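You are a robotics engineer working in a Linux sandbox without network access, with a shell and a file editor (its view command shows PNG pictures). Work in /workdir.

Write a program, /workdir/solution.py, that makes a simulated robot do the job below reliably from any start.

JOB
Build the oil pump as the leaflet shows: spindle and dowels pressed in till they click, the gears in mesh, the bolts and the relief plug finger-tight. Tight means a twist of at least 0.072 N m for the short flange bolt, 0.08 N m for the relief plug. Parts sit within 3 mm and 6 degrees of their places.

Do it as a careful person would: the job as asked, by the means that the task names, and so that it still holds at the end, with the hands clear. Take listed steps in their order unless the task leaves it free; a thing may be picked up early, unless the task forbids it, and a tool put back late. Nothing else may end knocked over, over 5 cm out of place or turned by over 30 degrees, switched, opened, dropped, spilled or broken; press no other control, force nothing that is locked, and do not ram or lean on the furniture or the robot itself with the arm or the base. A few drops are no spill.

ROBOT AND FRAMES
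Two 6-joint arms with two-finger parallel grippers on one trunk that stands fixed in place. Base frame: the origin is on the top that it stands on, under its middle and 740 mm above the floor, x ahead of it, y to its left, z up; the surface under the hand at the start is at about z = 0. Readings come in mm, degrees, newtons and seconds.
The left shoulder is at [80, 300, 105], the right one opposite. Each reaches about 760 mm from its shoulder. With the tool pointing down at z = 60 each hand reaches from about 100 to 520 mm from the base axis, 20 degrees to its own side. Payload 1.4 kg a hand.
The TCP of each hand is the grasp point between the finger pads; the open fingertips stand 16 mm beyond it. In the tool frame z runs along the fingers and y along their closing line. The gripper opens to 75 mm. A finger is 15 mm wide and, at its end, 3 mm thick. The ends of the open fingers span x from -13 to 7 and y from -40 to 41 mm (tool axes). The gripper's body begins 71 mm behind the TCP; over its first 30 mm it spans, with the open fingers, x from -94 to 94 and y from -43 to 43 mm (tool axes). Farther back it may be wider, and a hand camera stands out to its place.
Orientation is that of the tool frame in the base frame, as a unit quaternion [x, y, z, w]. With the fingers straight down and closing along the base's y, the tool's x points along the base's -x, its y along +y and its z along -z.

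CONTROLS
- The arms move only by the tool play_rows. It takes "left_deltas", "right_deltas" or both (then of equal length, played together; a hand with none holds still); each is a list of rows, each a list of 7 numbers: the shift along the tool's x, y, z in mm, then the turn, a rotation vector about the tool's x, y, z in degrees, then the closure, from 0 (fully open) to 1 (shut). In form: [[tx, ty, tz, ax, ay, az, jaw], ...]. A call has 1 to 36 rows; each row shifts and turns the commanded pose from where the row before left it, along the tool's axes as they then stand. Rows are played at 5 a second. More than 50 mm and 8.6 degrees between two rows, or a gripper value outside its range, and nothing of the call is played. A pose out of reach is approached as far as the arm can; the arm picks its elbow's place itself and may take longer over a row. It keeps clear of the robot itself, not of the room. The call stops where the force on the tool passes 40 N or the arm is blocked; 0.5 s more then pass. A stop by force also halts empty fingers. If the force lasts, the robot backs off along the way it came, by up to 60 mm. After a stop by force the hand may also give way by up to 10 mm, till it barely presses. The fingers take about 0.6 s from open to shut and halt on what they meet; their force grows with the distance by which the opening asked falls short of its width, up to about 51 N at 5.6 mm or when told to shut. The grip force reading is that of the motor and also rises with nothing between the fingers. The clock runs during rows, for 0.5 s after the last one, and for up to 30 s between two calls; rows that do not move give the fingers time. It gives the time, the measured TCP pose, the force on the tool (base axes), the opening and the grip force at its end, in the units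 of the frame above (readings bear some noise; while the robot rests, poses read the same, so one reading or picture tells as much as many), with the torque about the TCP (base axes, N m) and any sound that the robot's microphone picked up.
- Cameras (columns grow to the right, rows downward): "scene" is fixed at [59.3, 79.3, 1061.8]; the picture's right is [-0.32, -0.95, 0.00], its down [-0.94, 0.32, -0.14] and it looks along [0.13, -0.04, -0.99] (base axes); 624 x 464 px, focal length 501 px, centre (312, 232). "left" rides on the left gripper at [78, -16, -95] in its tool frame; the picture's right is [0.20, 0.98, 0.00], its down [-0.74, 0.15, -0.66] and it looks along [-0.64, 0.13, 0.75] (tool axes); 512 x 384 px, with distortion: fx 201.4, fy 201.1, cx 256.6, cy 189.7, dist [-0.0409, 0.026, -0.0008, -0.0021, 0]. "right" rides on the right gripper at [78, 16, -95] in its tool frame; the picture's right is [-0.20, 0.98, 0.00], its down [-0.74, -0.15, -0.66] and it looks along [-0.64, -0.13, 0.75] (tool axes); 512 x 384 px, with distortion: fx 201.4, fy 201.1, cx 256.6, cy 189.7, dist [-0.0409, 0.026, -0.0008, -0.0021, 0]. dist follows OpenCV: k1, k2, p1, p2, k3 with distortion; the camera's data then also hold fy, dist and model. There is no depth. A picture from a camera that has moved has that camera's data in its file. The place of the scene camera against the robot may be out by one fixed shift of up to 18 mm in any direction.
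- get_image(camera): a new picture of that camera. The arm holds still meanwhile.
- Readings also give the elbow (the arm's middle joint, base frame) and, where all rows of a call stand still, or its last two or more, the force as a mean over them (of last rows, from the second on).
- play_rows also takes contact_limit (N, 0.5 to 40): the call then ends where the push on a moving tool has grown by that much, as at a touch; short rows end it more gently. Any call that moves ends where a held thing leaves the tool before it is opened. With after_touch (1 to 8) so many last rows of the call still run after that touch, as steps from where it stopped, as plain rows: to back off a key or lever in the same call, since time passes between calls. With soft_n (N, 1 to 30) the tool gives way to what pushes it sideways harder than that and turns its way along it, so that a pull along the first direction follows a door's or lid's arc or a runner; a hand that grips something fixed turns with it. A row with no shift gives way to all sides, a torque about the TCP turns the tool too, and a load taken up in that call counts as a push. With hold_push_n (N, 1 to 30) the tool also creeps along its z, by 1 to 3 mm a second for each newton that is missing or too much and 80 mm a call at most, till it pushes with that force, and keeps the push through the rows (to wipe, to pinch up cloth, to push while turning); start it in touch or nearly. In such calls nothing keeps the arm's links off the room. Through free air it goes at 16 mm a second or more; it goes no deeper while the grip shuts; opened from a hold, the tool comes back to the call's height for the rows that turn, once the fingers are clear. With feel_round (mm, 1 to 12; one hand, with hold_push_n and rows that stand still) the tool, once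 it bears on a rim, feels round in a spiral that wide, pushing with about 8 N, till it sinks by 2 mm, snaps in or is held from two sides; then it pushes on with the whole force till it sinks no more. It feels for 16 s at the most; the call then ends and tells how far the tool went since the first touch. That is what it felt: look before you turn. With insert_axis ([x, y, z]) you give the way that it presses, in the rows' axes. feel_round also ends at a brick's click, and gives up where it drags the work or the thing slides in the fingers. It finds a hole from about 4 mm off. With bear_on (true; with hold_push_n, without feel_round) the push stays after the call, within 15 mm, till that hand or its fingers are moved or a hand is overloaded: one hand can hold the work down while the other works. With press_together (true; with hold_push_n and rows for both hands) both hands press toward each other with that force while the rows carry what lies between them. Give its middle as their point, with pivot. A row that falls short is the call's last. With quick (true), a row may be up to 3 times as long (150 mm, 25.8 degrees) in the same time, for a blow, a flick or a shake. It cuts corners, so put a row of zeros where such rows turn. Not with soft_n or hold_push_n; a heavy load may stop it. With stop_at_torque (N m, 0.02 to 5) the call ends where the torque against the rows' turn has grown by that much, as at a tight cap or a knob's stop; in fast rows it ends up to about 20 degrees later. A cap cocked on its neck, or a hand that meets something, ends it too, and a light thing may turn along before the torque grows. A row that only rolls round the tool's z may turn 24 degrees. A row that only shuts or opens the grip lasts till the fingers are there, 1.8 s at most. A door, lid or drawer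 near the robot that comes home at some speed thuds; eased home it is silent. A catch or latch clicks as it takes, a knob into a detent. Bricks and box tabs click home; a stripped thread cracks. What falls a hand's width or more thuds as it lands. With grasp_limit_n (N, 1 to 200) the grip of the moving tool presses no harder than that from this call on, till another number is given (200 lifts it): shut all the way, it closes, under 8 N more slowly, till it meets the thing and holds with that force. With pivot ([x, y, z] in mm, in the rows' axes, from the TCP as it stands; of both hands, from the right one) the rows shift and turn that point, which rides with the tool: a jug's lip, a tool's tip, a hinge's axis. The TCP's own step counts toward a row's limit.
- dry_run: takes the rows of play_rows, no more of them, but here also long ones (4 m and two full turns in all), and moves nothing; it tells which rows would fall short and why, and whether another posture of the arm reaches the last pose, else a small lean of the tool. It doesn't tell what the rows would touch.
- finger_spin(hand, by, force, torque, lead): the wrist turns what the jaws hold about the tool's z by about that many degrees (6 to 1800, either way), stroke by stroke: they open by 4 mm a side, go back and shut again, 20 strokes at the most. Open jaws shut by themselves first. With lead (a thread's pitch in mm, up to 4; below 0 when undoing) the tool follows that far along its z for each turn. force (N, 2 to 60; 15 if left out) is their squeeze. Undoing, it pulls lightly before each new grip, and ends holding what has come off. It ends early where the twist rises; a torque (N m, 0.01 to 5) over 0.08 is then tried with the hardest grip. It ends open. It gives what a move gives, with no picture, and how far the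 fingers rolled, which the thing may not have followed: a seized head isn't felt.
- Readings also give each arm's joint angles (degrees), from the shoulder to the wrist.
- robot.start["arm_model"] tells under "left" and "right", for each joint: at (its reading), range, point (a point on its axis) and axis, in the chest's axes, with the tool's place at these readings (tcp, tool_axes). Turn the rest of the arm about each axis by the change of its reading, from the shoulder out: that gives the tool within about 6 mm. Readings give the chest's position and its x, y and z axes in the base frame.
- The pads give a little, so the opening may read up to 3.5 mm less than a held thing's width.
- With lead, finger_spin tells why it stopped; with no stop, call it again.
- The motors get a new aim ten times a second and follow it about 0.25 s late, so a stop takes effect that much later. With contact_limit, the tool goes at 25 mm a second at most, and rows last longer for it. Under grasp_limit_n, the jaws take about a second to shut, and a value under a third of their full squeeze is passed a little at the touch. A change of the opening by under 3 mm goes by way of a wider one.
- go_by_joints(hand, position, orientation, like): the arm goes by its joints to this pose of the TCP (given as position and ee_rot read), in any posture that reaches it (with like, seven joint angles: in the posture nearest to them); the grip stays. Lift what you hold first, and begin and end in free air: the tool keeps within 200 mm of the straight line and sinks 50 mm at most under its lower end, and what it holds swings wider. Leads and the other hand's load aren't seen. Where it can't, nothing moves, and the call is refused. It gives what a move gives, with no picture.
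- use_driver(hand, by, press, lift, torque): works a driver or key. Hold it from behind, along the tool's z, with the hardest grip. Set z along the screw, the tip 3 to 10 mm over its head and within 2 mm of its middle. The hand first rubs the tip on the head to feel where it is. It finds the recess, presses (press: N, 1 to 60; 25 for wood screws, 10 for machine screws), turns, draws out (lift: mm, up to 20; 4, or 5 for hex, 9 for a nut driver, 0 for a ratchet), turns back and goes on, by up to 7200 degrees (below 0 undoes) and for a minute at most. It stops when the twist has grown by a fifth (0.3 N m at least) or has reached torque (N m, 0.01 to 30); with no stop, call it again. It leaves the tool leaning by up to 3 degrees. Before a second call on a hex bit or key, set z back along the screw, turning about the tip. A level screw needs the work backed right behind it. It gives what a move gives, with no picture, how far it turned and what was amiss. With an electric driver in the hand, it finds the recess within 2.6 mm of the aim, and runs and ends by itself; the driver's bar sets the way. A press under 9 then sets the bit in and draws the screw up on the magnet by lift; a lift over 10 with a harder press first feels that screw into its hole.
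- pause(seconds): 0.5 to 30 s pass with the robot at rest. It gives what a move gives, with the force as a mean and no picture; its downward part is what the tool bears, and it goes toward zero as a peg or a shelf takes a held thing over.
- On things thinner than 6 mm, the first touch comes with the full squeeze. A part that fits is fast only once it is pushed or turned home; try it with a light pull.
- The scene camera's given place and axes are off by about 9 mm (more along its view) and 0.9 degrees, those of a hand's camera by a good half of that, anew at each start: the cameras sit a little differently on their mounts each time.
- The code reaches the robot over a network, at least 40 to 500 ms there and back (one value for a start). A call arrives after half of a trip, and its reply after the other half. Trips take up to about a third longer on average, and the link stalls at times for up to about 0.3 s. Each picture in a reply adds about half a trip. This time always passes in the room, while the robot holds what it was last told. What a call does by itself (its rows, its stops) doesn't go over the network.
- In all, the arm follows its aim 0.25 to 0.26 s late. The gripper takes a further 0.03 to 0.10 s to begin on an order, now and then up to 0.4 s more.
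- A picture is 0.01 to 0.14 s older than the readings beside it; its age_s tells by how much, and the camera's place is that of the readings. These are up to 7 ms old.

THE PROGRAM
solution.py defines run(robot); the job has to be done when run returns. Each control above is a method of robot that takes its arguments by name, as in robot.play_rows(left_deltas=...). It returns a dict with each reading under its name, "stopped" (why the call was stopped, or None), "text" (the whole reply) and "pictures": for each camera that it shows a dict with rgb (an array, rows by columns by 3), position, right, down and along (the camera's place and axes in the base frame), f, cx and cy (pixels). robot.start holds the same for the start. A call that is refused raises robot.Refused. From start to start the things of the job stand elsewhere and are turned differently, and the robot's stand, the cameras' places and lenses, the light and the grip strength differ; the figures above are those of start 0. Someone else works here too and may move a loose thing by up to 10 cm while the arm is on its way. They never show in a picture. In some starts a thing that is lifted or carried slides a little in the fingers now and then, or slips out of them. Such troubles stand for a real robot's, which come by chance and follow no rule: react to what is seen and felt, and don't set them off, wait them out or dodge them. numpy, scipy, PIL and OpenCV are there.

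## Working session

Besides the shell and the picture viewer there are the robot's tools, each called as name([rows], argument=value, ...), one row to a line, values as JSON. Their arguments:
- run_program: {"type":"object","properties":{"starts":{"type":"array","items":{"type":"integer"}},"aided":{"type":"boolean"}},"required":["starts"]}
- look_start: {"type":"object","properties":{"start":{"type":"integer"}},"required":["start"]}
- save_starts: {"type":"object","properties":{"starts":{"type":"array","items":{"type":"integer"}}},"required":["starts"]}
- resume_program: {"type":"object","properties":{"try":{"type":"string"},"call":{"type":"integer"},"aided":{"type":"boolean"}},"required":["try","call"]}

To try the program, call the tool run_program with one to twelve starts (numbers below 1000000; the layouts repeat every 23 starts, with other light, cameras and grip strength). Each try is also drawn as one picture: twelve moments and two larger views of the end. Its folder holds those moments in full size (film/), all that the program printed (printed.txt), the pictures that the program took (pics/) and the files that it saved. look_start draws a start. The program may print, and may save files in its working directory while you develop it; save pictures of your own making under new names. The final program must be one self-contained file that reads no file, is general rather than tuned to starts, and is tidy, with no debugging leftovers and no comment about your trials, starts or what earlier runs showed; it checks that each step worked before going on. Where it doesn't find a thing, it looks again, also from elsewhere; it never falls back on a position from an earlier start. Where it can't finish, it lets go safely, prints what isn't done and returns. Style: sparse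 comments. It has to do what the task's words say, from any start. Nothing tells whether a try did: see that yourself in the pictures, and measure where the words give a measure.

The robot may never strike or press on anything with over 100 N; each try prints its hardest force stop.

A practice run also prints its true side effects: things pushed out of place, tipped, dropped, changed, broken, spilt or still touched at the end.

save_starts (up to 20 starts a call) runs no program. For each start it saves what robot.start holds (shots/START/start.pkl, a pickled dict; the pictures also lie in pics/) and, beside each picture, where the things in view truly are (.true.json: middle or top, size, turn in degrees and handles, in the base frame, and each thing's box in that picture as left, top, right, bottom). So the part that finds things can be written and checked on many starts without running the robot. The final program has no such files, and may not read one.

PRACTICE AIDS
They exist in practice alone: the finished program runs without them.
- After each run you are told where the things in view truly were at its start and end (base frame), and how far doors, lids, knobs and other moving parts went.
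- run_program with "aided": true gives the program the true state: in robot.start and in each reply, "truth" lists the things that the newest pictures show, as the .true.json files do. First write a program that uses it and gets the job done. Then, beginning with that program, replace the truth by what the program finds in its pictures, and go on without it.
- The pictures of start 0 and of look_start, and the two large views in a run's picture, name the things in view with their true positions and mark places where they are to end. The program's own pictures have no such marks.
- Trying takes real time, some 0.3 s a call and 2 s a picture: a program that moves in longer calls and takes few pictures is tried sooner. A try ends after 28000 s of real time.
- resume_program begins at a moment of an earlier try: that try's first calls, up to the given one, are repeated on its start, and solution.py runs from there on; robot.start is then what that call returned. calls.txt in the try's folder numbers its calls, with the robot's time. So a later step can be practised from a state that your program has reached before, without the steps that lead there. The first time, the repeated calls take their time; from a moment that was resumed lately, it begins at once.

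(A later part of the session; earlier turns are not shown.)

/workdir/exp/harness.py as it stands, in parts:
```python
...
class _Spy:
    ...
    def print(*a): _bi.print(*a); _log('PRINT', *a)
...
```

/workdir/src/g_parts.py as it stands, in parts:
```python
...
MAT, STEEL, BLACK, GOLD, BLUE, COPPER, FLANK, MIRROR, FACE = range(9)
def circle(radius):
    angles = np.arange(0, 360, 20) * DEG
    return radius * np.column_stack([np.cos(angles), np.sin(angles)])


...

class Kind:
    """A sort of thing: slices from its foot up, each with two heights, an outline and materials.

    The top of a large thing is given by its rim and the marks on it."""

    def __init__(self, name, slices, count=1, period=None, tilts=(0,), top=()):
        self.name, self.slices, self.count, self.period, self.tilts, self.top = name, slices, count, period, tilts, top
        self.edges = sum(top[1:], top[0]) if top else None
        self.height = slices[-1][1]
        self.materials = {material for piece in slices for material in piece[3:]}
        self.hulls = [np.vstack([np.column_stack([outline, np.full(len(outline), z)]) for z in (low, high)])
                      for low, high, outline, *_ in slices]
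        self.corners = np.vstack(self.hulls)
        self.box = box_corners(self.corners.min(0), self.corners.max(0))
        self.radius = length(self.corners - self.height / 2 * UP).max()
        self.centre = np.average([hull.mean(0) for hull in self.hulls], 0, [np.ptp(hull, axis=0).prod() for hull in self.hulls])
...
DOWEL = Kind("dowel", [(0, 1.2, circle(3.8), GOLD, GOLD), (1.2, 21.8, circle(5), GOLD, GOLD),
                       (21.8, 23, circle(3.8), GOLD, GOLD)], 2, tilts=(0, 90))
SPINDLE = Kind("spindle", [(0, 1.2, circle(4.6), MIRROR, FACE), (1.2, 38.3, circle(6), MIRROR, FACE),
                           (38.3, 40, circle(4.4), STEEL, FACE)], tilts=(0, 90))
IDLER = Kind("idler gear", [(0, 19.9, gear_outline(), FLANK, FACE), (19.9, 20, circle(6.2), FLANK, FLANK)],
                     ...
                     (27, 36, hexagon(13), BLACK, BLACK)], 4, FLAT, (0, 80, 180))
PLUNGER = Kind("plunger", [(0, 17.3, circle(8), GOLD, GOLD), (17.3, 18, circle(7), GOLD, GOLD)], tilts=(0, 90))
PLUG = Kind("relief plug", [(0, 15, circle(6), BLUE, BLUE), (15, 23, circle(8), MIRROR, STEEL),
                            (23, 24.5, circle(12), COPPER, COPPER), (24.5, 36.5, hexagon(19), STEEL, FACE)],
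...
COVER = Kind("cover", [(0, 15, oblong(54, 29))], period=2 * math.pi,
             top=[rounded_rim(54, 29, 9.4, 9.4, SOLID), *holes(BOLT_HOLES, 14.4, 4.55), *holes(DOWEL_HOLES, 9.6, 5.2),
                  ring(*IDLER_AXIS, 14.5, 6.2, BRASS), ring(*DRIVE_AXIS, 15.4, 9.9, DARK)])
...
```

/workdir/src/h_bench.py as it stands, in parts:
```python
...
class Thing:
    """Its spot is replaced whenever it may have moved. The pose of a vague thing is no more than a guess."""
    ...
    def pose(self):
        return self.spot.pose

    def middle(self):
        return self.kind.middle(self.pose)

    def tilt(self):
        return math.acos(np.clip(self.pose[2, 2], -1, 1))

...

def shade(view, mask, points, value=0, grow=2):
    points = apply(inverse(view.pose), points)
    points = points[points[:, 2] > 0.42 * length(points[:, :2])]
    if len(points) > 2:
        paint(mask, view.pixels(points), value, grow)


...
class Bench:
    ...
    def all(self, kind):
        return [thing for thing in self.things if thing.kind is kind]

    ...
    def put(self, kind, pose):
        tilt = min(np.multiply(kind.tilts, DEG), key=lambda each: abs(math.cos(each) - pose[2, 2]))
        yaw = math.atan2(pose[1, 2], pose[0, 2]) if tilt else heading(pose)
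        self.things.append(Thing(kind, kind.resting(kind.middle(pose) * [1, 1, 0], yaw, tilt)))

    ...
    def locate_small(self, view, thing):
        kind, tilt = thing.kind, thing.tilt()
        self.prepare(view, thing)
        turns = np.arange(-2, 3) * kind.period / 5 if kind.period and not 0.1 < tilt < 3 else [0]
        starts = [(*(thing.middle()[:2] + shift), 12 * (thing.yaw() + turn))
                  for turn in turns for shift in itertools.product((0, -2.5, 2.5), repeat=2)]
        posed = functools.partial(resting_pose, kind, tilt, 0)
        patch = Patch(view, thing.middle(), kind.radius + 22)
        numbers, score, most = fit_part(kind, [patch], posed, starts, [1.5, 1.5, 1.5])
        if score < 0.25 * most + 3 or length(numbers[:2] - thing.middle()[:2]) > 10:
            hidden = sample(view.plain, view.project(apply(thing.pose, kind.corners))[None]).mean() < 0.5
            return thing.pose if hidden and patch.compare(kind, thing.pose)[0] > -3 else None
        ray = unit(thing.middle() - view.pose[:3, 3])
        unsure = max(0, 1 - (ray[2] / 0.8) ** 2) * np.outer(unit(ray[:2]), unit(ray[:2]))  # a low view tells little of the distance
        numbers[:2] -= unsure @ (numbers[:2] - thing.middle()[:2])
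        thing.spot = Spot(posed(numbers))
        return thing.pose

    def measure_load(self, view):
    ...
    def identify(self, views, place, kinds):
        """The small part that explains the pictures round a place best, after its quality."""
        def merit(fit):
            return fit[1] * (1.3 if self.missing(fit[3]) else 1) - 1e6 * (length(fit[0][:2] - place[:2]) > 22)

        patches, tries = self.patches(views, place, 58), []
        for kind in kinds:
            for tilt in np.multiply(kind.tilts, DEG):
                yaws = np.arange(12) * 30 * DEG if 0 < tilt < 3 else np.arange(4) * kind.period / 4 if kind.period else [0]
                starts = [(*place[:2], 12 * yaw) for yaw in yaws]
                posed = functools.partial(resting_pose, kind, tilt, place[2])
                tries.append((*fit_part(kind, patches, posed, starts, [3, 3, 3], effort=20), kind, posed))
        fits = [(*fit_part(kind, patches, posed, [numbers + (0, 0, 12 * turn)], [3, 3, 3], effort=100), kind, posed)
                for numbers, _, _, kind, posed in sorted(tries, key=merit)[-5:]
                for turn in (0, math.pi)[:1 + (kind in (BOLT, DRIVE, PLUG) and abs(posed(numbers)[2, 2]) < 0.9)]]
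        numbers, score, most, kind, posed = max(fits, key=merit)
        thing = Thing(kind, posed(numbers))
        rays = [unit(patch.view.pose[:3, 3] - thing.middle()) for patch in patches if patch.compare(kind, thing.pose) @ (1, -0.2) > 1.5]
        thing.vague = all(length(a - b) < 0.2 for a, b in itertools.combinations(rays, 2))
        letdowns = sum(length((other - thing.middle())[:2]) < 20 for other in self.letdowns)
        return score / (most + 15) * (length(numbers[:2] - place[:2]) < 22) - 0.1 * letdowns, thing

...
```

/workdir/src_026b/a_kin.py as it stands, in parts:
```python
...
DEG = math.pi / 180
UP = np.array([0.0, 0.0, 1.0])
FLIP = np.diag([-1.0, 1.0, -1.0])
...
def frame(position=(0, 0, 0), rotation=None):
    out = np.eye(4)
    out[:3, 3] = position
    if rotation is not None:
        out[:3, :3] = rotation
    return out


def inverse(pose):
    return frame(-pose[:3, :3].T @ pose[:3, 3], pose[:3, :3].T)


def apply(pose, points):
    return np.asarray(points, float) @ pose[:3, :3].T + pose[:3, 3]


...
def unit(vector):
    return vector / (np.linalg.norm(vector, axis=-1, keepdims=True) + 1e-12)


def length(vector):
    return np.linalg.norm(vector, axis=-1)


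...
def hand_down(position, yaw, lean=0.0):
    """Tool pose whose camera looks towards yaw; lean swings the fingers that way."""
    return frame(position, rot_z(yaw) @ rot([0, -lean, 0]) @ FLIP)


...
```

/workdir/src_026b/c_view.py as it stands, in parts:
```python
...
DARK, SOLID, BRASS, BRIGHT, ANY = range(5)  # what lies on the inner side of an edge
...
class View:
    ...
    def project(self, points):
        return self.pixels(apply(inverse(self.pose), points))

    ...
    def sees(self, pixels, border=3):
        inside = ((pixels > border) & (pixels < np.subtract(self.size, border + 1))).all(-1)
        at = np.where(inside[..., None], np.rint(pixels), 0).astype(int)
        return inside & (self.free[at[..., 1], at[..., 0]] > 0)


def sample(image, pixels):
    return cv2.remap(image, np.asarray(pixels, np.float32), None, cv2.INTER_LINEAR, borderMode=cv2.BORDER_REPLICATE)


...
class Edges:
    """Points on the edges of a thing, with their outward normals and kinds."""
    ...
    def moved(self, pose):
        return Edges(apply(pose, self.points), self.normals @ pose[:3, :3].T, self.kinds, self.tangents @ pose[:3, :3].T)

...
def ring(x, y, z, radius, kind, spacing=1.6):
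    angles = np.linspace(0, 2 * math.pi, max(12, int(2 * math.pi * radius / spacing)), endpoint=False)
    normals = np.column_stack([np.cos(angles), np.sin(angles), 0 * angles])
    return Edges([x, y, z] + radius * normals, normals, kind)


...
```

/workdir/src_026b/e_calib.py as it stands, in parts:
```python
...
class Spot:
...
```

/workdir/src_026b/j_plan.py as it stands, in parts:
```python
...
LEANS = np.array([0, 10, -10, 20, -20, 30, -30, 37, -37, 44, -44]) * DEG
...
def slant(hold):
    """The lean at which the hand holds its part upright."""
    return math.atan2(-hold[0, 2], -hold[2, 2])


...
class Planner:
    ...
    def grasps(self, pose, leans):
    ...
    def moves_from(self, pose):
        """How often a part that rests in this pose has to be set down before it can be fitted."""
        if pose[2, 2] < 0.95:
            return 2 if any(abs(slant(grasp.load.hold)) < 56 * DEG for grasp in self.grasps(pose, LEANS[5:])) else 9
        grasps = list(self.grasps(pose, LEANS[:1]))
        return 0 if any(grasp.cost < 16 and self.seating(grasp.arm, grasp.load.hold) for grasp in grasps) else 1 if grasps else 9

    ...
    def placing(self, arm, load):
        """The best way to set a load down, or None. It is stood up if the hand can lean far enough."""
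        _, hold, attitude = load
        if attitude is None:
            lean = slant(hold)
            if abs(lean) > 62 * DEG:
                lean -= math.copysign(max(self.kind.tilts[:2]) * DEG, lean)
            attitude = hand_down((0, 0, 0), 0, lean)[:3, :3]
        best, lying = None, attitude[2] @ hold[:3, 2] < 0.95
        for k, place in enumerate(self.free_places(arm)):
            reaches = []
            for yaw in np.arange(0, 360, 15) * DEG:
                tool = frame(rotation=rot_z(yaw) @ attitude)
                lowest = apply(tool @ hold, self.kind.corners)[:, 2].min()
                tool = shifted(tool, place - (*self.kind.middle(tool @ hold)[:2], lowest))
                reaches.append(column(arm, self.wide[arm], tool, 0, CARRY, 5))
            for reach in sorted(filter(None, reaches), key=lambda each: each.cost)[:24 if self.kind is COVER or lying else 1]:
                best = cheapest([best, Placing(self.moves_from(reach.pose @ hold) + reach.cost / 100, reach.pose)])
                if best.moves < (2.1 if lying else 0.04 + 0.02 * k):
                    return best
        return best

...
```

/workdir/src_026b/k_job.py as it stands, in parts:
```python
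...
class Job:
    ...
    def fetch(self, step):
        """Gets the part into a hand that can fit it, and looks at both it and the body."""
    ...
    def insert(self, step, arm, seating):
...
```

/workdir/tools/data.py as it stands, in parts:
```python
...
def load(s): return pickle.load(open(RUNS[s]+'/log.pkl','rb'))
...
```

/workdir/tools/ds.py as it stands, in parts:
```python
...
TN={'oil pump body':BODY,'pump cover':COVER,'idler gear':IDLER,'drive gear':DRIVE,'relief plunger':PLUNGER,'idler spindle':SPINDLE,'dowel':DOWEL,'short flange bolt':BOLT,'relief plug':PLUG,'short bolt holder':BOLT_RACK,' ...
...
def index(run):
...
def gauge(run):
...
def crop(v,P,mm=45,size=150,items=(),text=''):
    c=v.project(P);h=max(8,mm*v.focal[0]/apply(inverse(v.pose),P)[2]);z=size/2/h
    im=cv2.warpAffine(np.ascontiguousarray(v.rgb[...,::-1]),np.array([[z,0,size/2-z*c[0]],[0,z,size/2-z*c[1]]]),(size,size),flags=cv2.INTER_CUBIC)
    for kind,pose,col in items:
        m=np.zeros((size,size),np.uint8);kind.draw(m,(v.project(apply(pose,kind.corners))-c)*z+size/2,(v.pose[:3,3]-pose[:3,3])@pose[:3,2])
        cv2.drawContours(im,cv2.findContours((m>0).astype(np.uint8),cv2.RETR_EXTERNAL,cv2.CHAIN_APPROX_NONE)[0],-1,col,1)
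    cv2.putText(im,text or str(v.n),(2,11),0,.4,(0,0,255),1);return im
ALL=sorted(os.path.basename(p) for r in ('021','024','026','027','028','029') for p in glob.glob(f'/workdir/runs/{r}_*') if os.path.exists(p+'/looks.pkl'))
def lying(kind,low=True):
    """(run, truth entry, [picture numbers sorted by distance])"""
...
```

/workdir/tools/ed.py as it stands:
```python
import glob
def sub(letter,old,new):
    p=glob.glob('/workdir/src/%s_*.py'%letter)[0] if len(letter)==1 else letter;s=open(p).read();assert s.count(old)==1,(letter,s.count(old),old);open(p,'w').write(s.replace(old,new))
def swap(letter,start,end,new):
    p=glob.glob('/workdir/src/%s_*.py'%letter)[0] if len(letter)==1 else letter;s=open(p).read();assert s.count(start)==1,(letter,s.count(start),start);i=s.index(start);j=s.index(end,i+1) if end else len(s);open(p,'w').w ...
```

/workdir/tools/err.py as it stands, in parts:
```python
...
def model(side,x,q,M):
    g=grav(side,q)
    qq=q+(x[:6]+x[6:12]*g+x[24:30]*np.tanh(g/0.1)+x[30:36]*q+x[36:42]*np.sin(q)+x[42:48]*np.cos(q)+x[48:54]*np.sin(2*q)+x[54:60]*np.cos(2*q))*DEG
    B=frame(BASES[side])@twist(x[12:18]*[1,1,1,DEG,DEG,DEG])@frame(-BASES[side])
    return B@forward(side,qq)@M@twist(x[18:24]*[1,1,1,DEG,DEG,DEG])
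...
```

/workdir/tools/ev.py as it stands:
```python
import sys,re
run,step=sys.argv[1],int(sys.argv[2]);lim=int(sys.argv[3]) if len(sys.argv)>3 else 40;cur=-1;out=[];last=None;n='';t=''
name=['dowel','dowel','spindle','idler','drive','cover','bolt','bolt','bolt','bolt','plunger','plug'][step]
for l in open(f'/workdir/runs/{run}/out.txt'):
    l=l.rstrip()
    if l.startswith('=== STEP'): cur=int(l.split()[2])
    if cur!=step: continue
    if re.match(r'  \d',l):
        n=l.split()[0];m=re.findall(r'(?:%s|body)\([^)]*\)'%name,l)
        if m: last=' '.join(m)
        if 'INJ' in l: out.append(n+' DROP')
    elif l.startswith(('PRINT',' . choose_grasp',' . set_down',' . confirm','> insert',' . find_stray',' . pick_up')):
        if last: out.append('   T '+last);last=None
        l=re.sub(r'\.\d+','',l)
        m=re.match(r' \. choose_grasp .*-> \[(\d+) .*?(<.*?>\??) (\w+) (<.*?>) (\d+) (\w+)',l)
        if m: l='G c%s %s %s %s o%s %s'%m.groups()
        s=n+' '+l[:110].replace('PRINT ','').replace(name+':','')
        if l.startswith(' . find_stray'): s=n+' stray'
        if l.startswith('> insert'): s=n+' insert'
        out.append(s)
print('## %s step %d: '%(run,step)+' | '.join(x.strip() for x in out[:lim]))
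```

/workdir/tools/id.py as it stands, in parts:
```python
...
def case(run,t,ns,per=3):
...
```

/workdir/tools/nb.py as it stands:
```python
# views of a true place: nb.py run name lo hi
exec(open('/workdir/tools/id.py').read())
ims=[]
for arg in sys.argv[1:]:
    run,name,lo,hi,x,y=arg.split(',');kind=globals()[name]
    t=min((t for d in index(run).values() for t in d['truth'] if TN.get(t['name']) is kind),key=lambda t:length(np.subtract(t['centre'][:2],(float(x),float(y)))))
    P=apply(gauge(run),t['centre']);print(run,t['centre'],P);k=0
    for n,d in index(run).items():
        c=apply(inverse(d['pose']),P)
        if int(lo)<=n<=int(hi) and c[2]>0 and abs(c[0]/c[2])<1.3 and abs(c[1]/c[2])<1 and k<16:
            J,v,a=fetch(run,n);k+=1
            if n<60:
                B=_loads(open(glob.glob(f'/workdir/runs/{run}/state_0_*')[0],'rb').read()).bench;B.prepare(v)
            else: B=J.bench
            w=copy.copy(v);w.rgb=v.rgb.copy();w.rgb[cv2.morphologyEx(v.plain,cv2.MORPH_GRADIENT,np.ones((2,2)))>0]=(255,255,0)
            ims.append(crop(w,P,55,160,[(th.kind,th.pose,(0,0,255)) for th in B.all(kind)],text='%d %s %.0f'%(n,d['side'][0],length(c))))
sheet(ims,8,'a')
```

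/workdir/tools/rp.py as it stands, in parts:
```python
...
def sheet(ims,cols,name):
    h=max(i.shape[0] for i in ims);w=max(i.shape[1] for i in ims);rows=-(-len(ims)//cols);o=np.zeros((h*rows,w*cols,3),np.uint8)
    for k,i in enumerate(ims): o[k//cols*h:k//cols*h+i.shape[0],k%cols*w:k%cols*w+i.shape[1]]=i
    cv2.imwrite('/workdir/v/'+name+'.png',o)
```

```bash
cd /workdir/tools; export OMP_NUM_THREADS=1; cat > ends.py <<'EOF'
exec(open('/workdir/tools/id.py').read())
ims=[]
for kind in (DOWEL,SPINDLE,PLUNGER):
    row=[]
    for run,t,ns in lying(kind):
        P,B,vs=case(run,t,ns,2)
        row+=[crop(v,P,24 if kind is SPINDLE else 17,110,text=run[9:]+' t%d'%t['tilt']) for v in vs if length(v.pose[:3,3]-P)<260]
    ims+=row[:24]+[np.zeros((9,9,3),np.uint8)]*(-len(row[:24])%12)
sheet(ims,12,'a')
EOF
python ends.py; cd ../runs; for r in 024_start5 026_start58 026_start47 026_start66 026_start68 026_start51 026_start49; do echo $r $(grep -o 'spindle([^)]*)' $r/out.txt | tail -1) $(grep -o 'plunger([^)]*)' $r/out.txt | tail -1) $(grep -c 'click home' $r/out.txt); done; ls /workdir/start0/pics /workdir/v | head -40
```

```text
024_start5 spindle(235,-2 z3..43 y141 t0) plunger(241,92 z8..26 y-157 t0) 0
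026_start58 spindle(313,-156 z3..43 y-146 t0) plunger(399,-117 z8..26 y76 t180) 0
026_start47 spindle(116,-43 z0..40 y78 t0) plunger(144,-133 z8..26 y136 t0) 0
026_start66 spindle(332,-47 z3..43 y39 t0) plunger(379,-128 z8..26 y-57 t0) 0
026_start68 spindle(127,16 z-2..14 y-109 t90) plunger(177,-121 z8..26 y-16 t0) 0
026_start51 spindle(70,186 z-1..13 y8 t90) plunger(239,89 z8..26 y-73 t0) 8
026_start49 spindle(337,308 z3..43 y90 t0) plunger(326,214 z8..26 y46 t0) 0
/workdir/start0/pics:
000_left.json
000_left.png
000_right.json
000_right.png
000_scene.json
000_scene.png

/workdir/v:
a.png
fa.png
l1.png
l2.png
lk.png
m1.png
m2.png
m5.png
p1.pngTraceback (most recent call last):
  File "/workdir/tools/ends.py", line 1, in <module>
    exec(open('/workdir/tools/id.py').read())
    ~~~~^^^^^^^^^^^^^^^^^^^^^^^^^^^^^^^^^^^^^
  File "<string>", line 2, in <module>
  File "<string>", line 50, in <module>
IndexError: list index out of range
```

View /workdir/v/a.png

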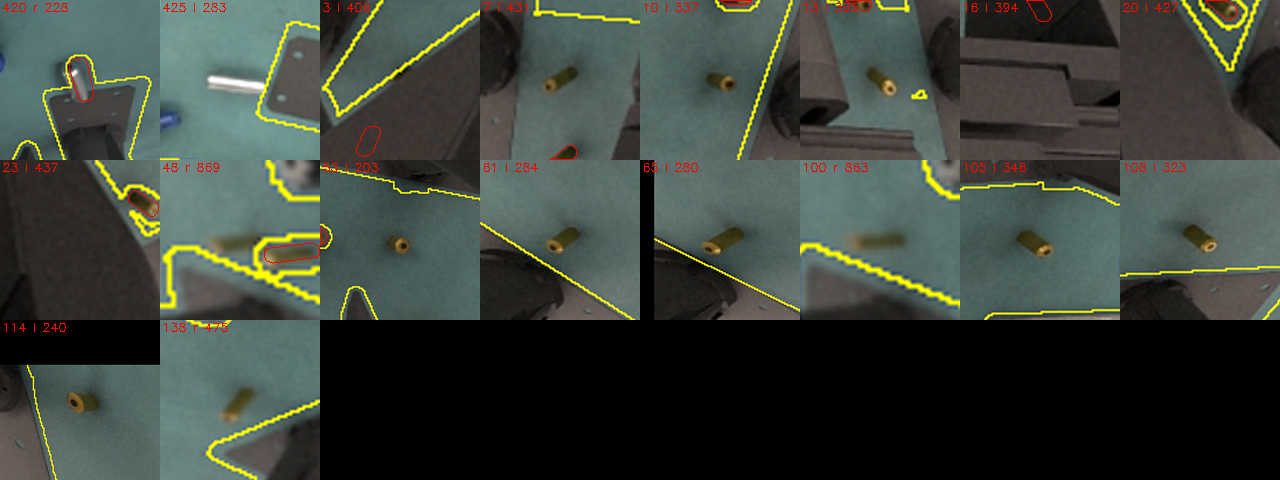

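```bash
cd /workdir/tools; export OMP_NUM_THREADS=1; mv ends.py en.py; python en.py && echo ok
```

```text
ok
```

View /workdir/v/a.png

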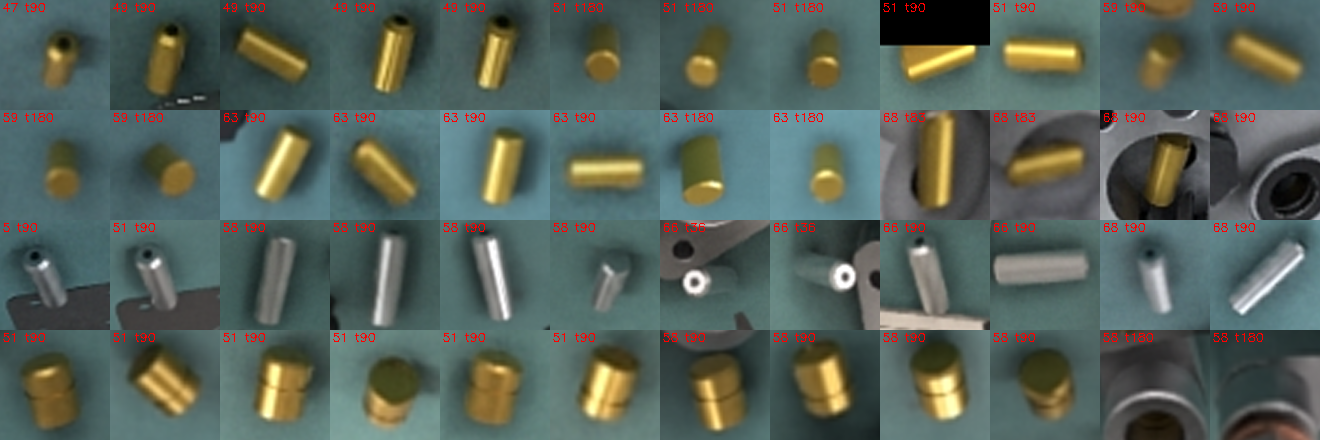

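```bash
cd /workdir/tools; export OMP_NUM_THREADS=1; cat > en.py <<'EOF'
exec(open('/workdir/tools/id.py').read())
def close(kind,far=260):
    """all pictures with a resting part of this kind close by"""
    for run in ALL:
        for n,d in index(run).items():
            for t in d['truth']:
                if TN.get(t['name']) is kind and t['foot_top_z'][0]<1:
                    c=apply(inverse(d['pose']),t['centre'])
                    if n>50 and 0<c[2] and length(c)<far and abs(c[0]/c[2])<1 and abs(c[1]/c[2])<.8: yield run,n,t,length(c)
if sys.argv[0]=='en.py':
  ims=[];L=sorted(close(PLUNGER,200),key=lambda e:(-e[2]['tilt'],e[3]))
  for run,n,t,d in [e for e in L if e[2]['tilt']>170]+[e for e in L if e[2]['tilt']<10][:14]:
    J,v,a=fetch(run,n);P=apply(gauge(run),t['centre']);ims.append(crop(v,P,16,160,text=run[9:]+' t%d %d'%(t['tilt'],n)))
  for run in ('026_start58','026_start48','026_start65','024_start5'):
    for n,d in index(run).items():
      for t in d['truth']:
        if TN.get(t['name']) is PLUNGER and t['foot_top_z'][0]>50 and len(ims)<24:
            J,v,a=fetch(run,n)
            if v.load: ims.append(crop(v,PLUNGER.middle(v.pose@inverse(a.model.mount)@v.load.hold),16,160,text=run[9:]+' t%d %d'%(t['tilt'],n)))
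  sheet(ims,8,'a')
EOF
python en.py && echo ok; cat /tmp/t4.out
```

```text
ok
```

View /workdir/v/a.png

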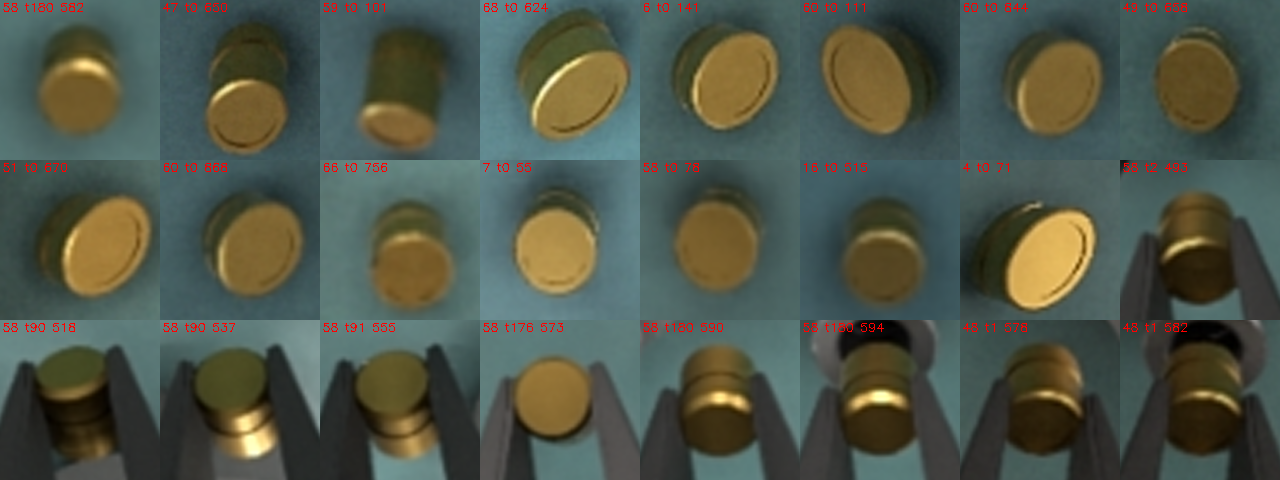

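```bash
cd /workdir/tools; export OMP_NUM_THREADS=1; cat > mk_t.py <<'EOF'
exec(open('/workdir/tools/en.py').read())
def dot(z,r): 
    ways=ring(0,0,0,1,ANY).normals[:6]
    return Edges(0*ways+z*UP,0*ways+UP,DARK,r*ways)
def groove(z,radius):
    e=ring(0,0,z,radius,DARK);return Edges(e.points,e.normals,DARK,0*e.points+1.7*UP)
def contrast(view,mark,pose,span=2):
    m=mark.moved(pose);rays=view.pose[:3,3]-m.points
    m=m[(unit(rays)*m.normals).sum(1)>0.4]
    if not len(m.points): return np.nan
    steps=np.arange(-span,span+.1,.5);sh=np.stack(np.meshgrid(steps,steps),-1).reshape(-1,1,2)
    a,b,c=(sample(view.cues,view.project(m.points+s*m.tangents)+sh)[...,0] for s in (0,1,-1))
    return (a-np.maximum(b,c)).mean(1).max()
kind=globals()[sys.argv[1]];k=0;ims=[]
for run,n,t,d in close(kind,270):
    if t['tilt']<5:
        k+=1
        if k%int(sys.argv[2]): continue
    J,v,a=fetch(run,n);B=J.bench;P=apply(gauge(run),t['centre'])
    th=[x for x in B.all(kind) if length(x.middle()-P)<8]
    if not th or not v.sees(v.project(apply(th[0].pose,kind.corners))).all(): continue
    th=th[0]
    if B.locate_small(v,th) is None: continue
    flip=th.pose@frame(kind.height*UP,FLIP)
    if kind is PLUNGER: o=' '.join('%.2f'%contrast(v,groove(z,8),th.pose,0) for z in range(5,14))
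    else: o='%.2f %.2f'%tuple(contrast(v,dot(kind.height,3.2),p) for p in (th.pose,flip))
    print(run[9:],n,'t%d/%.0f d%.0f c%.1f'%(t['tilt'],th.tilt()/DEG,d,unit(v.pose[:3,3]-P)@th.pose[:3,2]),o,end=' | ')
EOF
python mk_t.py DOWEL 5; echo; echo; python mk_t.py SPINDLE 6;echo; echo; python mk_t.py PLUNGER 40; cat /tmp/t4.out
```

```text
2 70 t0/0 d194 c0.9 0.86 nan | 6 95 t0/0 d186 c0.9 0.76 nan | 14 70 t0/0 d186 c0.9 0.73 nan | 15 108 t0/0 d206 c0.9 0.84 nan | 16 83 t0/0 d185 c0.9 0.69 nan | 4 55 t0/0 d191 c0.9 0.75 nan | 6 113 t0/0 d197 c0.9 0.85 nan | 9 55 t0/0 d190 c0.9 0.79 nan | 47 140 t90/90 d261 c0.6 0.49 nan | 47 167 t90/90 d233 c0.9 0.73 nan | 47 174 t90/90 d228 c0.9 0.71 nan | 47 181 t90/90 d228 c0.9 0.83 nan | 47 202 t0/0 d195 c0.9 0.75 nan | 49 111 t90/90 d206 c0.7 0.72 nan | 49 130 t90/90 d208 c0.7 0.74 nan | 49 150 t90/90 d208 c0.7 0.82 nan | 49 170 t90/90 d206 c0.6 0.63 nan | 49 190 t90/90 d203 c0.6 0.66 nan | 49 209 t90/90 d204 c0.6 0.56 nan | 49 228 t90/90 d206 c0.7 0.85 nan | 49 247 t90/90 d206 c0.6 0.66 nan | 49 267 t90/90 d209 c0.7 0.75 nan | 49 287 t90/90 d205 c0.7 0.88 nan | 49 306 t90/90 d224 c0.9 0.76 nan | 51 54 t0/0 d192 c0.9 0.78 nan | 51 79 t180/0 d192 c0.9 0.02 nan | 51 228 t180/0 d197 c0.9 0.03 nan | 51 333 t180/0 d198 c0.9 0.03 nan | 51 393 t90/90 d194 c0.3 nan nan | 51 658 t90/90 d270 c0.6 0.41 nan | 51 681 t90/90 d266 c0.6 0.62 nan | 51 763 t90/90 d244 c0.6 0.45 nan | 51 855 t90/90 d254 c0.5 0.46 nan | 51 964 t90/90 d233 c0.2 nan nan | 51 977 t90/90 d238 c-0.1 nan nan | 51 1157 t90/90 d223 c0.3 nan nan | 51 1267 t90/90 d240 c0.3 nan nan | 51 1276 t90/90 d213 c0.2 nan nan | 51 1279 t90/90 d250 c0.3 nan nan | 51 1288 t90/90 d209 c0.3 nan nan | 51 1336 t90/90 d263 c-0.3 nan nan | 51 1373 t90/90 d244 c0.6 0.43 nan | 58 78 t0/0 d195 c0.9 0.76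 nan | 59 101 t90/90 d225 c0.9 0.04 nan | 59 119 t180/0 d194 c0.9 0.06 nan | 59 304 t180/0 d194 c0.9 0.04 nan | 59 771 t180/0 d198 c0.9 0.01 nan | 59 1100 t180/0 d230 c0.9 0.01 nan | 59 1185 t180/0 d237 c0.9 0.01 nan | 59 1245 t180/0 d236 c0.9 0.00 nan | 59 1305 t180/0 d232 c0.9 0.01 nan | 59 1308 t180/0 d218 c1.0 0.01 nan | 59 1320 t180/0 d263 c0.8 -0.05 nan | 59 1584 t180/0 d254 c0.8 -0.07 nan | 59 1689 t180/0 d268 c0.8 -0.02 nan | 59 1707 t180/0 d269 c0.8 -0.00 nan | 59 1720 t180/0 d247 c0.8 -0.00 nan | 59 1810 t180/0 d244 c0.8 0.01 nan | 59 2077 t180/0 d249 c0.9 0.02 nan | 59 2080 t180/0 d268 c0.8 -0.06 nan | 59 2113 t180/0 d253 c0.8 -0.01 nan | 59 2234 t180/0 d254 c0.8 0.03 nan | 59 2347 t180/0 d260 c0.8 0.01 nan | 59 2407 t180/0 d248 c0.8 0.01 nan | 59 2410 t180/0 d237 c0.9 0.01 nan | 60 63 t0/0 d234 c0.8 0.36 nan | 60 99 t0/0 d190 c0.9 0.68 nan | 63 113 t90/90 d202 c0.4 nan nan | 63 143 t90/90 d206 c0.4 nan nan | 63 162 t90/90 d222 c0.9 0.11 nan | 63 179 t180/0 d197 c0.9 0.08 nan | 63 334 t180/0 d198 c0.9 0.04 nan | 63 625 t180/0 d244 c0.7 -0.09 nan | 63 694 t180/0 d269 c0.7 -0.04 nan | 63 703 t180/0 d259 c0.8 -0.03 nan | 63 836 t180/0 d265 c0.8 -0.07 nan | 63 865 t180/0 d267 c0.6 0.01 nan | 63 894 t180/0 d247 c0.7 -0.06 nan | 63 897 t180/0 d224 c0.9 -0.00 nan | 63 900 t180/0 d243 c0.9 -0.00 nan | 63 922 t180/0 d261 c0.8 -0.02 nan | 63 998 t180/0 d193 c0.7 0.02 nan | 63 1013 t180/0 d216 c1.0 0.03 nan | 63 1016 t180/0 d248 c0.8 0.03 nan | 63 1214 t180/0 d199 c1.0 0.01 nan | 63 1227 t180/0 d270 c0.6 0.04 nan | 65 54 t0/0 d195 c0.9 0.76 nan | 66 62 t0/0 d193 c0.9 0.60 nan | 

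3 65 t0/0 d254 c0.7 0.60 nan | 4 71 t0/0 d199 c0.8 0.94 nan | 5 401 t90/90 d227 c0.9 0.82 nan | 7 55 t0/0 d180 c0.9 1.00 nan | 8 55 t0/0 d264 c0.6 0.19 nan | 9 182 t0/0 d187 c1.0 1.01 nan | 47 802 t0/0 d263 c0.8 0.93 nan | 47 862 t0/0 d264 c0.8 0.86 nan | 47 942 t0/0 d240 c0.9 0.94 nan | 47 1053 t0/0 d231 c0.9 0.81 nan | 47 1099 t0/0 d242 c0.7 0.27 nan | 47 1332 t0/0 d244 c0.8 0.38 nan | 49 111 t0/0 d180 c0.7 1.11 nan | 51 420 t90/90 d229 c0.9 0.75 nan | 58 134 t90/90 d199 c0.4 nan nan | 58 170 t90/90 d225 c0.9 0.07 nan | 58 187 t90/90 d225 c0.9 0.08 nan | 58 201 t90/90 d201 c0.5 nan nan | 58 220 t90/90 d240 c0.9 0.65 nan | 59 473 t0/0 d183 c0.9 0.72 nan | 60 329 t0/0 d186 c0.9 0.89 nan | 61 322 t0/0 d189 c0.9 1.13 nan | 63 438 t0/0 d186 c0.9 0.85 nan | 66 179 t90/90 d206 c0.7 0.58 nan | 66 197 t90/90 d226 c0.9 0.80 nan | 66 220 t0/0 d176 c0.9 0.69 nan | 68 389 t90/90 d218 c0.9 0.55 nan | 68 406 t90/90 d219 c0.9 0.56 nan | 68 423 t90/90 d219 c0.9 0.59 nan | 

11 585 t0/0 d260 c0.8 0.00 -0.03 -0.04 -0.05 -0.04 -0.03 -0.01 0.01 -0.02 | 4 267 t0/0 d226 c0.8 -0.04 -0.08 -0.10 -0.08 -0.05 -0.02 0.00 -0.01 -0.07 | 7 136 t0/0 d237 c0.6 -0.11 -0.16 -0.16 -0.12 -0.06 -0.02 -0.01 -0.01 -0.01 | 47 583 t0/0 d229 c1.0 nan nan nan nan nan nan nan nan nan | 51 375 t0/0 d230 c0.9 nan nan nan nan nan nan nan nan nan | 51 1223 t90/90 d201 c-0.4 -0.07 0.00 0.03 -0.05 -0.05 -0.01 -0.00 -0.01 -0.02 | 51 1245 t90/90 d233 c0.9 nan nan nan nan nan nan nan nan nan | 51 1252 t90/90 d222 c0.9 nan nan -0.02 0.03 0.01 -0.05 -0.06 -0.05 -0.03 | 51 1259 t90/90 d227 c0.9 nan nan nan nan nan nan nan nan -0.02 | 51 1288 t90/90 d193 c-0.4 -0.07 -0.01 0.04 -0.02 -0.05 -0.03 -0.02 -0.02 -0.01 | 51 1306 t90/90 d204 c-0.4 -0.09 -0.00 0.08 -0.04 -0.10 -0.03 -0.01 -0.02 -0.02 | 51 1328 t90/90 d228 c0.9 nan nan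 nan nan nan nan nan nan nan | 58 509 t90/90 d203 c0.4 -0.01 -0.00 -0.03 -0.12 -0.08 0.08 0.03 -0.10 -0.07 | 58 529 t90/90 d198 c0.7 -0.02 -0.01 -0.02 -0.07 -0.11 -0.06 0.07 0.02 -0.10 | 58 547 t90/90 d196 c0.7 -0.02 -0.02 -0.03 -0.07 -0.11 -0.06 0.08 0.02 -0.11 | 58 565 t90/90 d217 c0.9 nan nan nan nan nan nan nan nan nan | 58 582 t180/0 d199 c0.9 nan nan nan -0.01 -0.02 -0.03 -0.05 -0.08 -0.18 | 59 98 t0/0 d261 c0.8 0.00 0.01 -0.02 -0.03 -0.03 -0.04 -0.06 -0.09 -0.13 | 60 857 t0/0 d222 c1.0 nan nan nan nan nan nan nan nan nan | 68 704 t0/0 d223 c0.9 nan nan nan nan nan nan nan nan nan | 
```

```bash
cd /workdir/tools; export OMP_NUM_THREADS=1; cat /tmp/t4.out | cut -d' ' -f1,9- | sed 's/.*\] err/err/' | cut -c1-200; cat > /tmp/e.py <<'EOF'
import sys;sys.path.insert(0,'/workdir/tools')
from ed import *
sub('g','''class Kind:
    """A sort of thing: slices from its foot up, each with two heights, an outline and materials.

    The top of a large thing is given by its rim and the marks on it."""

    def __init__(self, name, slices, count=1, period=None, tilts=(0,), top=()):
        self.name, self.slices, self.count, self.period, self.tilts, self.top = name, slices, count, period, tilts, top
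''','''def centre_dot(height):
    across = 3.2 * ring(0, 0, 0, 1, DARK).normals[:6]
    return Edges(0 * across + height * UP, 0 * across + UP, DARK, across)


def groove(height, radius):
    line = ring(0, 0, height, radius, DARK)
    return Edges(line.points, line.normals, DARK, 0 * line.points + 1.7 * UP)


class Kind:
    """A sort of thing: slices from its foot up, each with two heights, an outline and materials.

    The top of a large thing is given by its rim and the holes in it.
    The ends of a pin differ only by a dark mark, whose tangents lead off it."""

    def __init__(self, name, slices, count=1, period=None, tilts=(0,), top=(), mark=None):
        self.name, self.slices, self.count, self.period = name, slices, count, period
        self.tilts, self.top, self.mark = tilts, top, mark
''')
sub('g',"GOLD, GOLD)], 2, tilts=(0, 90))","GOLD, GOLD)], 2, tilts=(0, 90), mark=centre_dot(23))")
sub('g',"(38.3, 40, circle(4.4), STEEL, FACE)], tilts=(0, 90))","(38.3, 40, circle(4.4), STEEL, FACE)], tilts=(0, 90), mark=centre_dot(40))")
sub('g',"(17.3, 18, circle(7), GOLD, GOLD)], tilts=(0, 90))","(17.3, 18, circle(7), GOLD, GOLD)],\n               tilts=(0, 90), mark=groove(7, 8))")
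sub('h','''def shade(view, mask''','''def mark_shows(view, kind, pose):
    """Above 0 if a pin's mark is where this pose has it, below 0 if it isn't, 0 if the picture can't tell."""
    facing, span, faint = (0.4, 0.5, 0) if kind is PLUNGER else (0.72, 2, 0.24)
    mark = kind.mark.moved(pose)
    rays = view.pose[:3, 3] - mark.points
    mark = mark[((unit(rays) * mark.normals).sum(1) > facing) & (length(rays) < 260) & view.sees(view.project(mark.points))]
    if not len(mark.points):
        return 0
    shifts = np.array(list(itertools.product(np.arange(-span, span + 0.1, 0.5), repeat=2)))[:, None]
    on, *beside = (sample(view.cues, view.project(mark.points + s * mark.tangents) + shifts)[..., 0] for s in (0, 1, -1))
    return (on - np.maximum(*beside)).mean(1).max() - faint


def tell_ends(thing, views):
    kind, other = thing.kind, thing.pose @ frame(thing.kind.height * UP, np.diag([1.0, -1, -1]))
    if kind.mark and (kind is not PLUNGER or thing.tilt() > 1):
        if sum(mark_shows(view, kind, other) - mark_shows(view, kind, thing.pose) for view in views) > 0.05:
            thing.spot = Spot(other)


def shade(view, mask''')
sub('h',"""        thing.spot = Spot(posed(numbers))
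        return thing.pose""","""        thing.spot = Spot(posed(numbers))
        tell_ends(thing, [view])
        return thing.pose""")
sub('h',"""        thing = Thing(kind, posed(numbers))
""","""        thing = Thing(kind, posed(numbers))
        tell_ends(thing, views)
""")
sub('j',"""        if pose[2, 2] < 0.95:
            return 2""","""        if pose[2, 2] < -0.95:
            return 3 if any(self.grasps(pose, LEANS[9:])) else 9
        if pose[2, 2] < 0.95:
            return 2""")
swap('j',"""        _, hold, attitude = load
        if attitude is None:
            lean""","        for k, place in enumerate","""        _, hold, attitude = load
        if attitude is None:
            leans = slant(hold) - np.copysign([0, 90 * DEG, math.pi], slant(hold))
            attitude = hand_down((0, 0, 0), 0, next(lean for lean in leans if abs(lean) < 56 * DEG))[:3, :3]
        best, upright = None, attitude[2] @ hold[:3, 2]
""")
sub('j',"24 if self.kind is COVER or lying else 1]","24 if self.kind is COVER or abs(upright) < 0.95 else 1]")
sub('j',"if best.moves < (2.1 if lying else 0.04 + 0.02 * k):","if best.moves < (0.04 + 0.02 * k if upright > 0.95 else 2.1 if upright > -0.95 else 3.1):")
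sub('j','It is stood up if the hand can lean far enough.','It is brought as near upright as the hand can lean.')
EOF
python /tmp/e.py;  python ev.py 026_start49 1 16; python ev.py 026_start68 2 26;  python ev.py 026_start47 2 30
```

```text
## 026_start49 step 1: 83 G c8 <429 525 0 y0 t0> left <427 524 31 y-134 t0> o30 hold | 86 G c8 <429 526 0 y2 t0> left <427 525 31 y-132 t0> o30 hold | T dowel(422,526 z70..94 y110 t2) | 92  . pick_up dowel -> left (0s) | T dowel(261,273 z76..100 y-39 t0) | 95 insert | 97 DROP | T dowel(280,260 z0..11 y-123 t90) | 99  it slipped from the fingers | 108 G c340 <296 253 5 y145 t90> left <277 266 18 y145 t20> o30 hold | 111 G c339 <297 253 5 y146 t90> left <278 266 18 y146 t20> o30 hold | T dowel(261,270 z73..85 y-122 t90) | 116  . pick_up dowel -> left (2s) | T dowel(143,-81 z-1..11 y105 t90) | 127  . set_down left dowel -> None (0s) | 127 G c320 <138 -83 5 y15 t90> left <160 -77 18 y15 t20> o30 hold
## 026_start68 step 2: G c11 <91 27 0 y14 t0> right <91 25 45 y-90 t0> o32 hold | 362 G c9 <93 27 0 y17 t0> right <93 25 45 y-87 t0> o32 hold | T spindle(97,26 z73..114 y-48 t1) | 369  . pick_up spindle -> right (0s) | 371 DROP | T spindle(127,16 z-2..14 y-109 t90) | 373  it slipped from the fingers | 382 G c138 <102 22 6 y-17 t90> right <141 9 17 y-17 t37> o32 hold | 389  it is no longer where it was | 399 G c138 <101 21 6 y-16 t90> right <141 9 17 y-16 t37> o32 hold | 406  it is no longer where it was | 416 G c138 <102 21 6 y-17 t90> right <141 9 17 y-17 t37> o32 hold | 423  it is no longer where it was | 433 stray | 481 stray | 488 stray | 518 stray | 550 stray | 559 stray | 559 G c27 <262 168 14 y-65 t0>? left <261 170 44 y114 t0> o33 PINCH | 569  the fingers missed it | 569 GAVE UP spindle
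## 026_start47 step 2: 225 G c13 <292 226 0 y17 t0> left <293 228 45 y62 t0> o32 hold | 232 G c11 <292 225 0 y20 t0> left <293 226 45 y65 t0> o32 hold | T spindle(301,221 z73..113 y-18 t0) | 238  . pick_up spindle -> left (1s) | T spindle(231,-112 z74..114 y138 t2) | 241 insert | 243 DROP | T spindle(231,-112 z34..74 y138 t0) | 245  it slipped from the fingers | 256 G c303 <334 -185 6 y117 t90> right <318 -154 18 y117 t0> o32 hold | 259 G c301 <324 -183 6 y112 t90> right <311 -150 18 y112 t0> o32 hold | 266  the right hand doesn't get to its place | 267 G c311 <324 -183 6 y112 t90> right <312 -152 18 y112 t10> o32 hold | 273 G c310 <321 -184 6 y107 t90> right <311 -153 18 y107 t10> o32 hold | 276  the right hand doesn't get to its place | 277 G c318 <321 -184 6 y107 t90> right <310 -149 17 y107 t10> o32 hold | 280  it is no longer where it was | 289 G c300 <315 -149 6 y-66 t90> right <329 -181 18 y-66 t0> o32 hold | 292 G c300 <312 -146 6 y-61 t90> right <329 -177 18 y-61 t0> o32 hold | 295  the right hand doesn't get to its place | 296 G c304 <312 -146 6 y-61 t90> right <327 -174 18 y118 t0> o32 hold | 299 G c140 <313 -146 6 y-72 t90> right <326 -186 17 y-72 t37> o32 hold | 306  the fingers missed it | 316 G c53 <338 -145 6 y170 t90> right <317 -140 18 y125 t0> o46 PINCH | 319 G c36 <335 -146 6 y-172 t90> right <313 -149 21 y-172 t0> o23 PINCH | 330  the fingers missed it | 343 G c53 <338 -147 6 y166 t90> right <328 -144 18 y166 t0> o23 PINCH | 346 G c36 <338 -155 6 y164 t90> right <317 -150 21 y164 t0> o23 PINCH | 353  the right hand doesn't get to its place | 354 G c36 <338 -155 6 y164 t90> right <317 -150 21 y164 t0> o23 PINCH
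```

```bash
cd /workdir/tools; export OMP_NUM_THREADS=1; cat > /tmp/e.py <<'EOF'
import sys;sys.path.insert(0,'/workdir/tools')
from ed import *
sub('h',"tilt = min(np.multiply(kind.tilts, DEG), key","tilt = min(np.multiply(kind.tilts + (180,), DEG), key")
swap('j',"        if pose[2, 2] < -0.95:\n","        grasps = list(self.grasps(pose, LEANS[:1]))","""        if pose[2, 2] < 0.95:
            moves, steepest = (2, 50 * DEG) if pose[2, 2] > -0.2 else (3, 140 * DEG)
            costs = [grasp.cost for grasp in self.grasps(pose, LEANS[9:]) if abs(slant(grasp.load.hold)) < steepest]
            return moves + max(0, min(costs) - 55) / 100 if costs else 9
""")
sub('j',"2.1 if upright > -0.95 else 3.1","2.1 if upright > -0.2 else 3.1")
EOF
python /tmp/e.py; pgrep -af t4.py; cat /tmp/o0 /tmp/o1 | sed 's/ n .*\] err/ err/' | cut -c1-200
```

```text
23 err 1.1 2.0 extra [('idler gear', array([116., 113.,  18.]))] hints {} MISS [('idler gear', [399.0, 70.0, 10.0]), ('drive gear', [109.0, 110.0, 28.0])] t 0 28 2
25 err 0.8 1.4 extra [] hints {'dowel': [[529.0, 531.0, 12.0]]} MISS [('drive gear', [185.0, 232.0, 28.0]), ('dowel', [529.0, 534.0, 12.0])] t 0 27 1
27 err 1.0 2.9 extra [('idler gear', array([166., -52.,  18.]))] hints {} MISS [('idler gear', [164.0, -57.0, 10.0]), ('drive gear', [417.0, 137.0, 28.0])] t 0 48 2
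29 err 0.7 1.4 extra [('idler gear', array([368., 135.,  18.]))] hints {} MISS [('idler gear', [375.0, 134.0, 10.0])] t 0 25 1
24 err 1.0 1.7 extra [('idler gear', array([185., 267.,  18.]))] hints {} MISS [('idler gear', [191.0, 261.0, 10.0]), ('drive gear', [317.0, -117.0, 28.0])] t 0 47 2
26 err 0.8 1.4 extra [('idler gear', array([314., 609.,  18.]))] hints {'dowel': [[427.0, 528.0, 12.0]]} MISS [('idler gear', [308.0, 613.0, 10.0]), ('dowel', [422.0, 527.0, 12.0]), ('drive gear', [15
28 err 0.8 1.8 extra [('idler gear', array([314., 155.,  18.]))] hints {} MISS [('idler gear', [305.0, 160.0, 10.0]), ('drive gear', [358.0, 375.0, 28.0])] t 0 37 1
30 err 0.8 1.3 extra [] hints {} MISS [('drive gear', [214.0, -35.0, 28.0])] t 0 24 1
```

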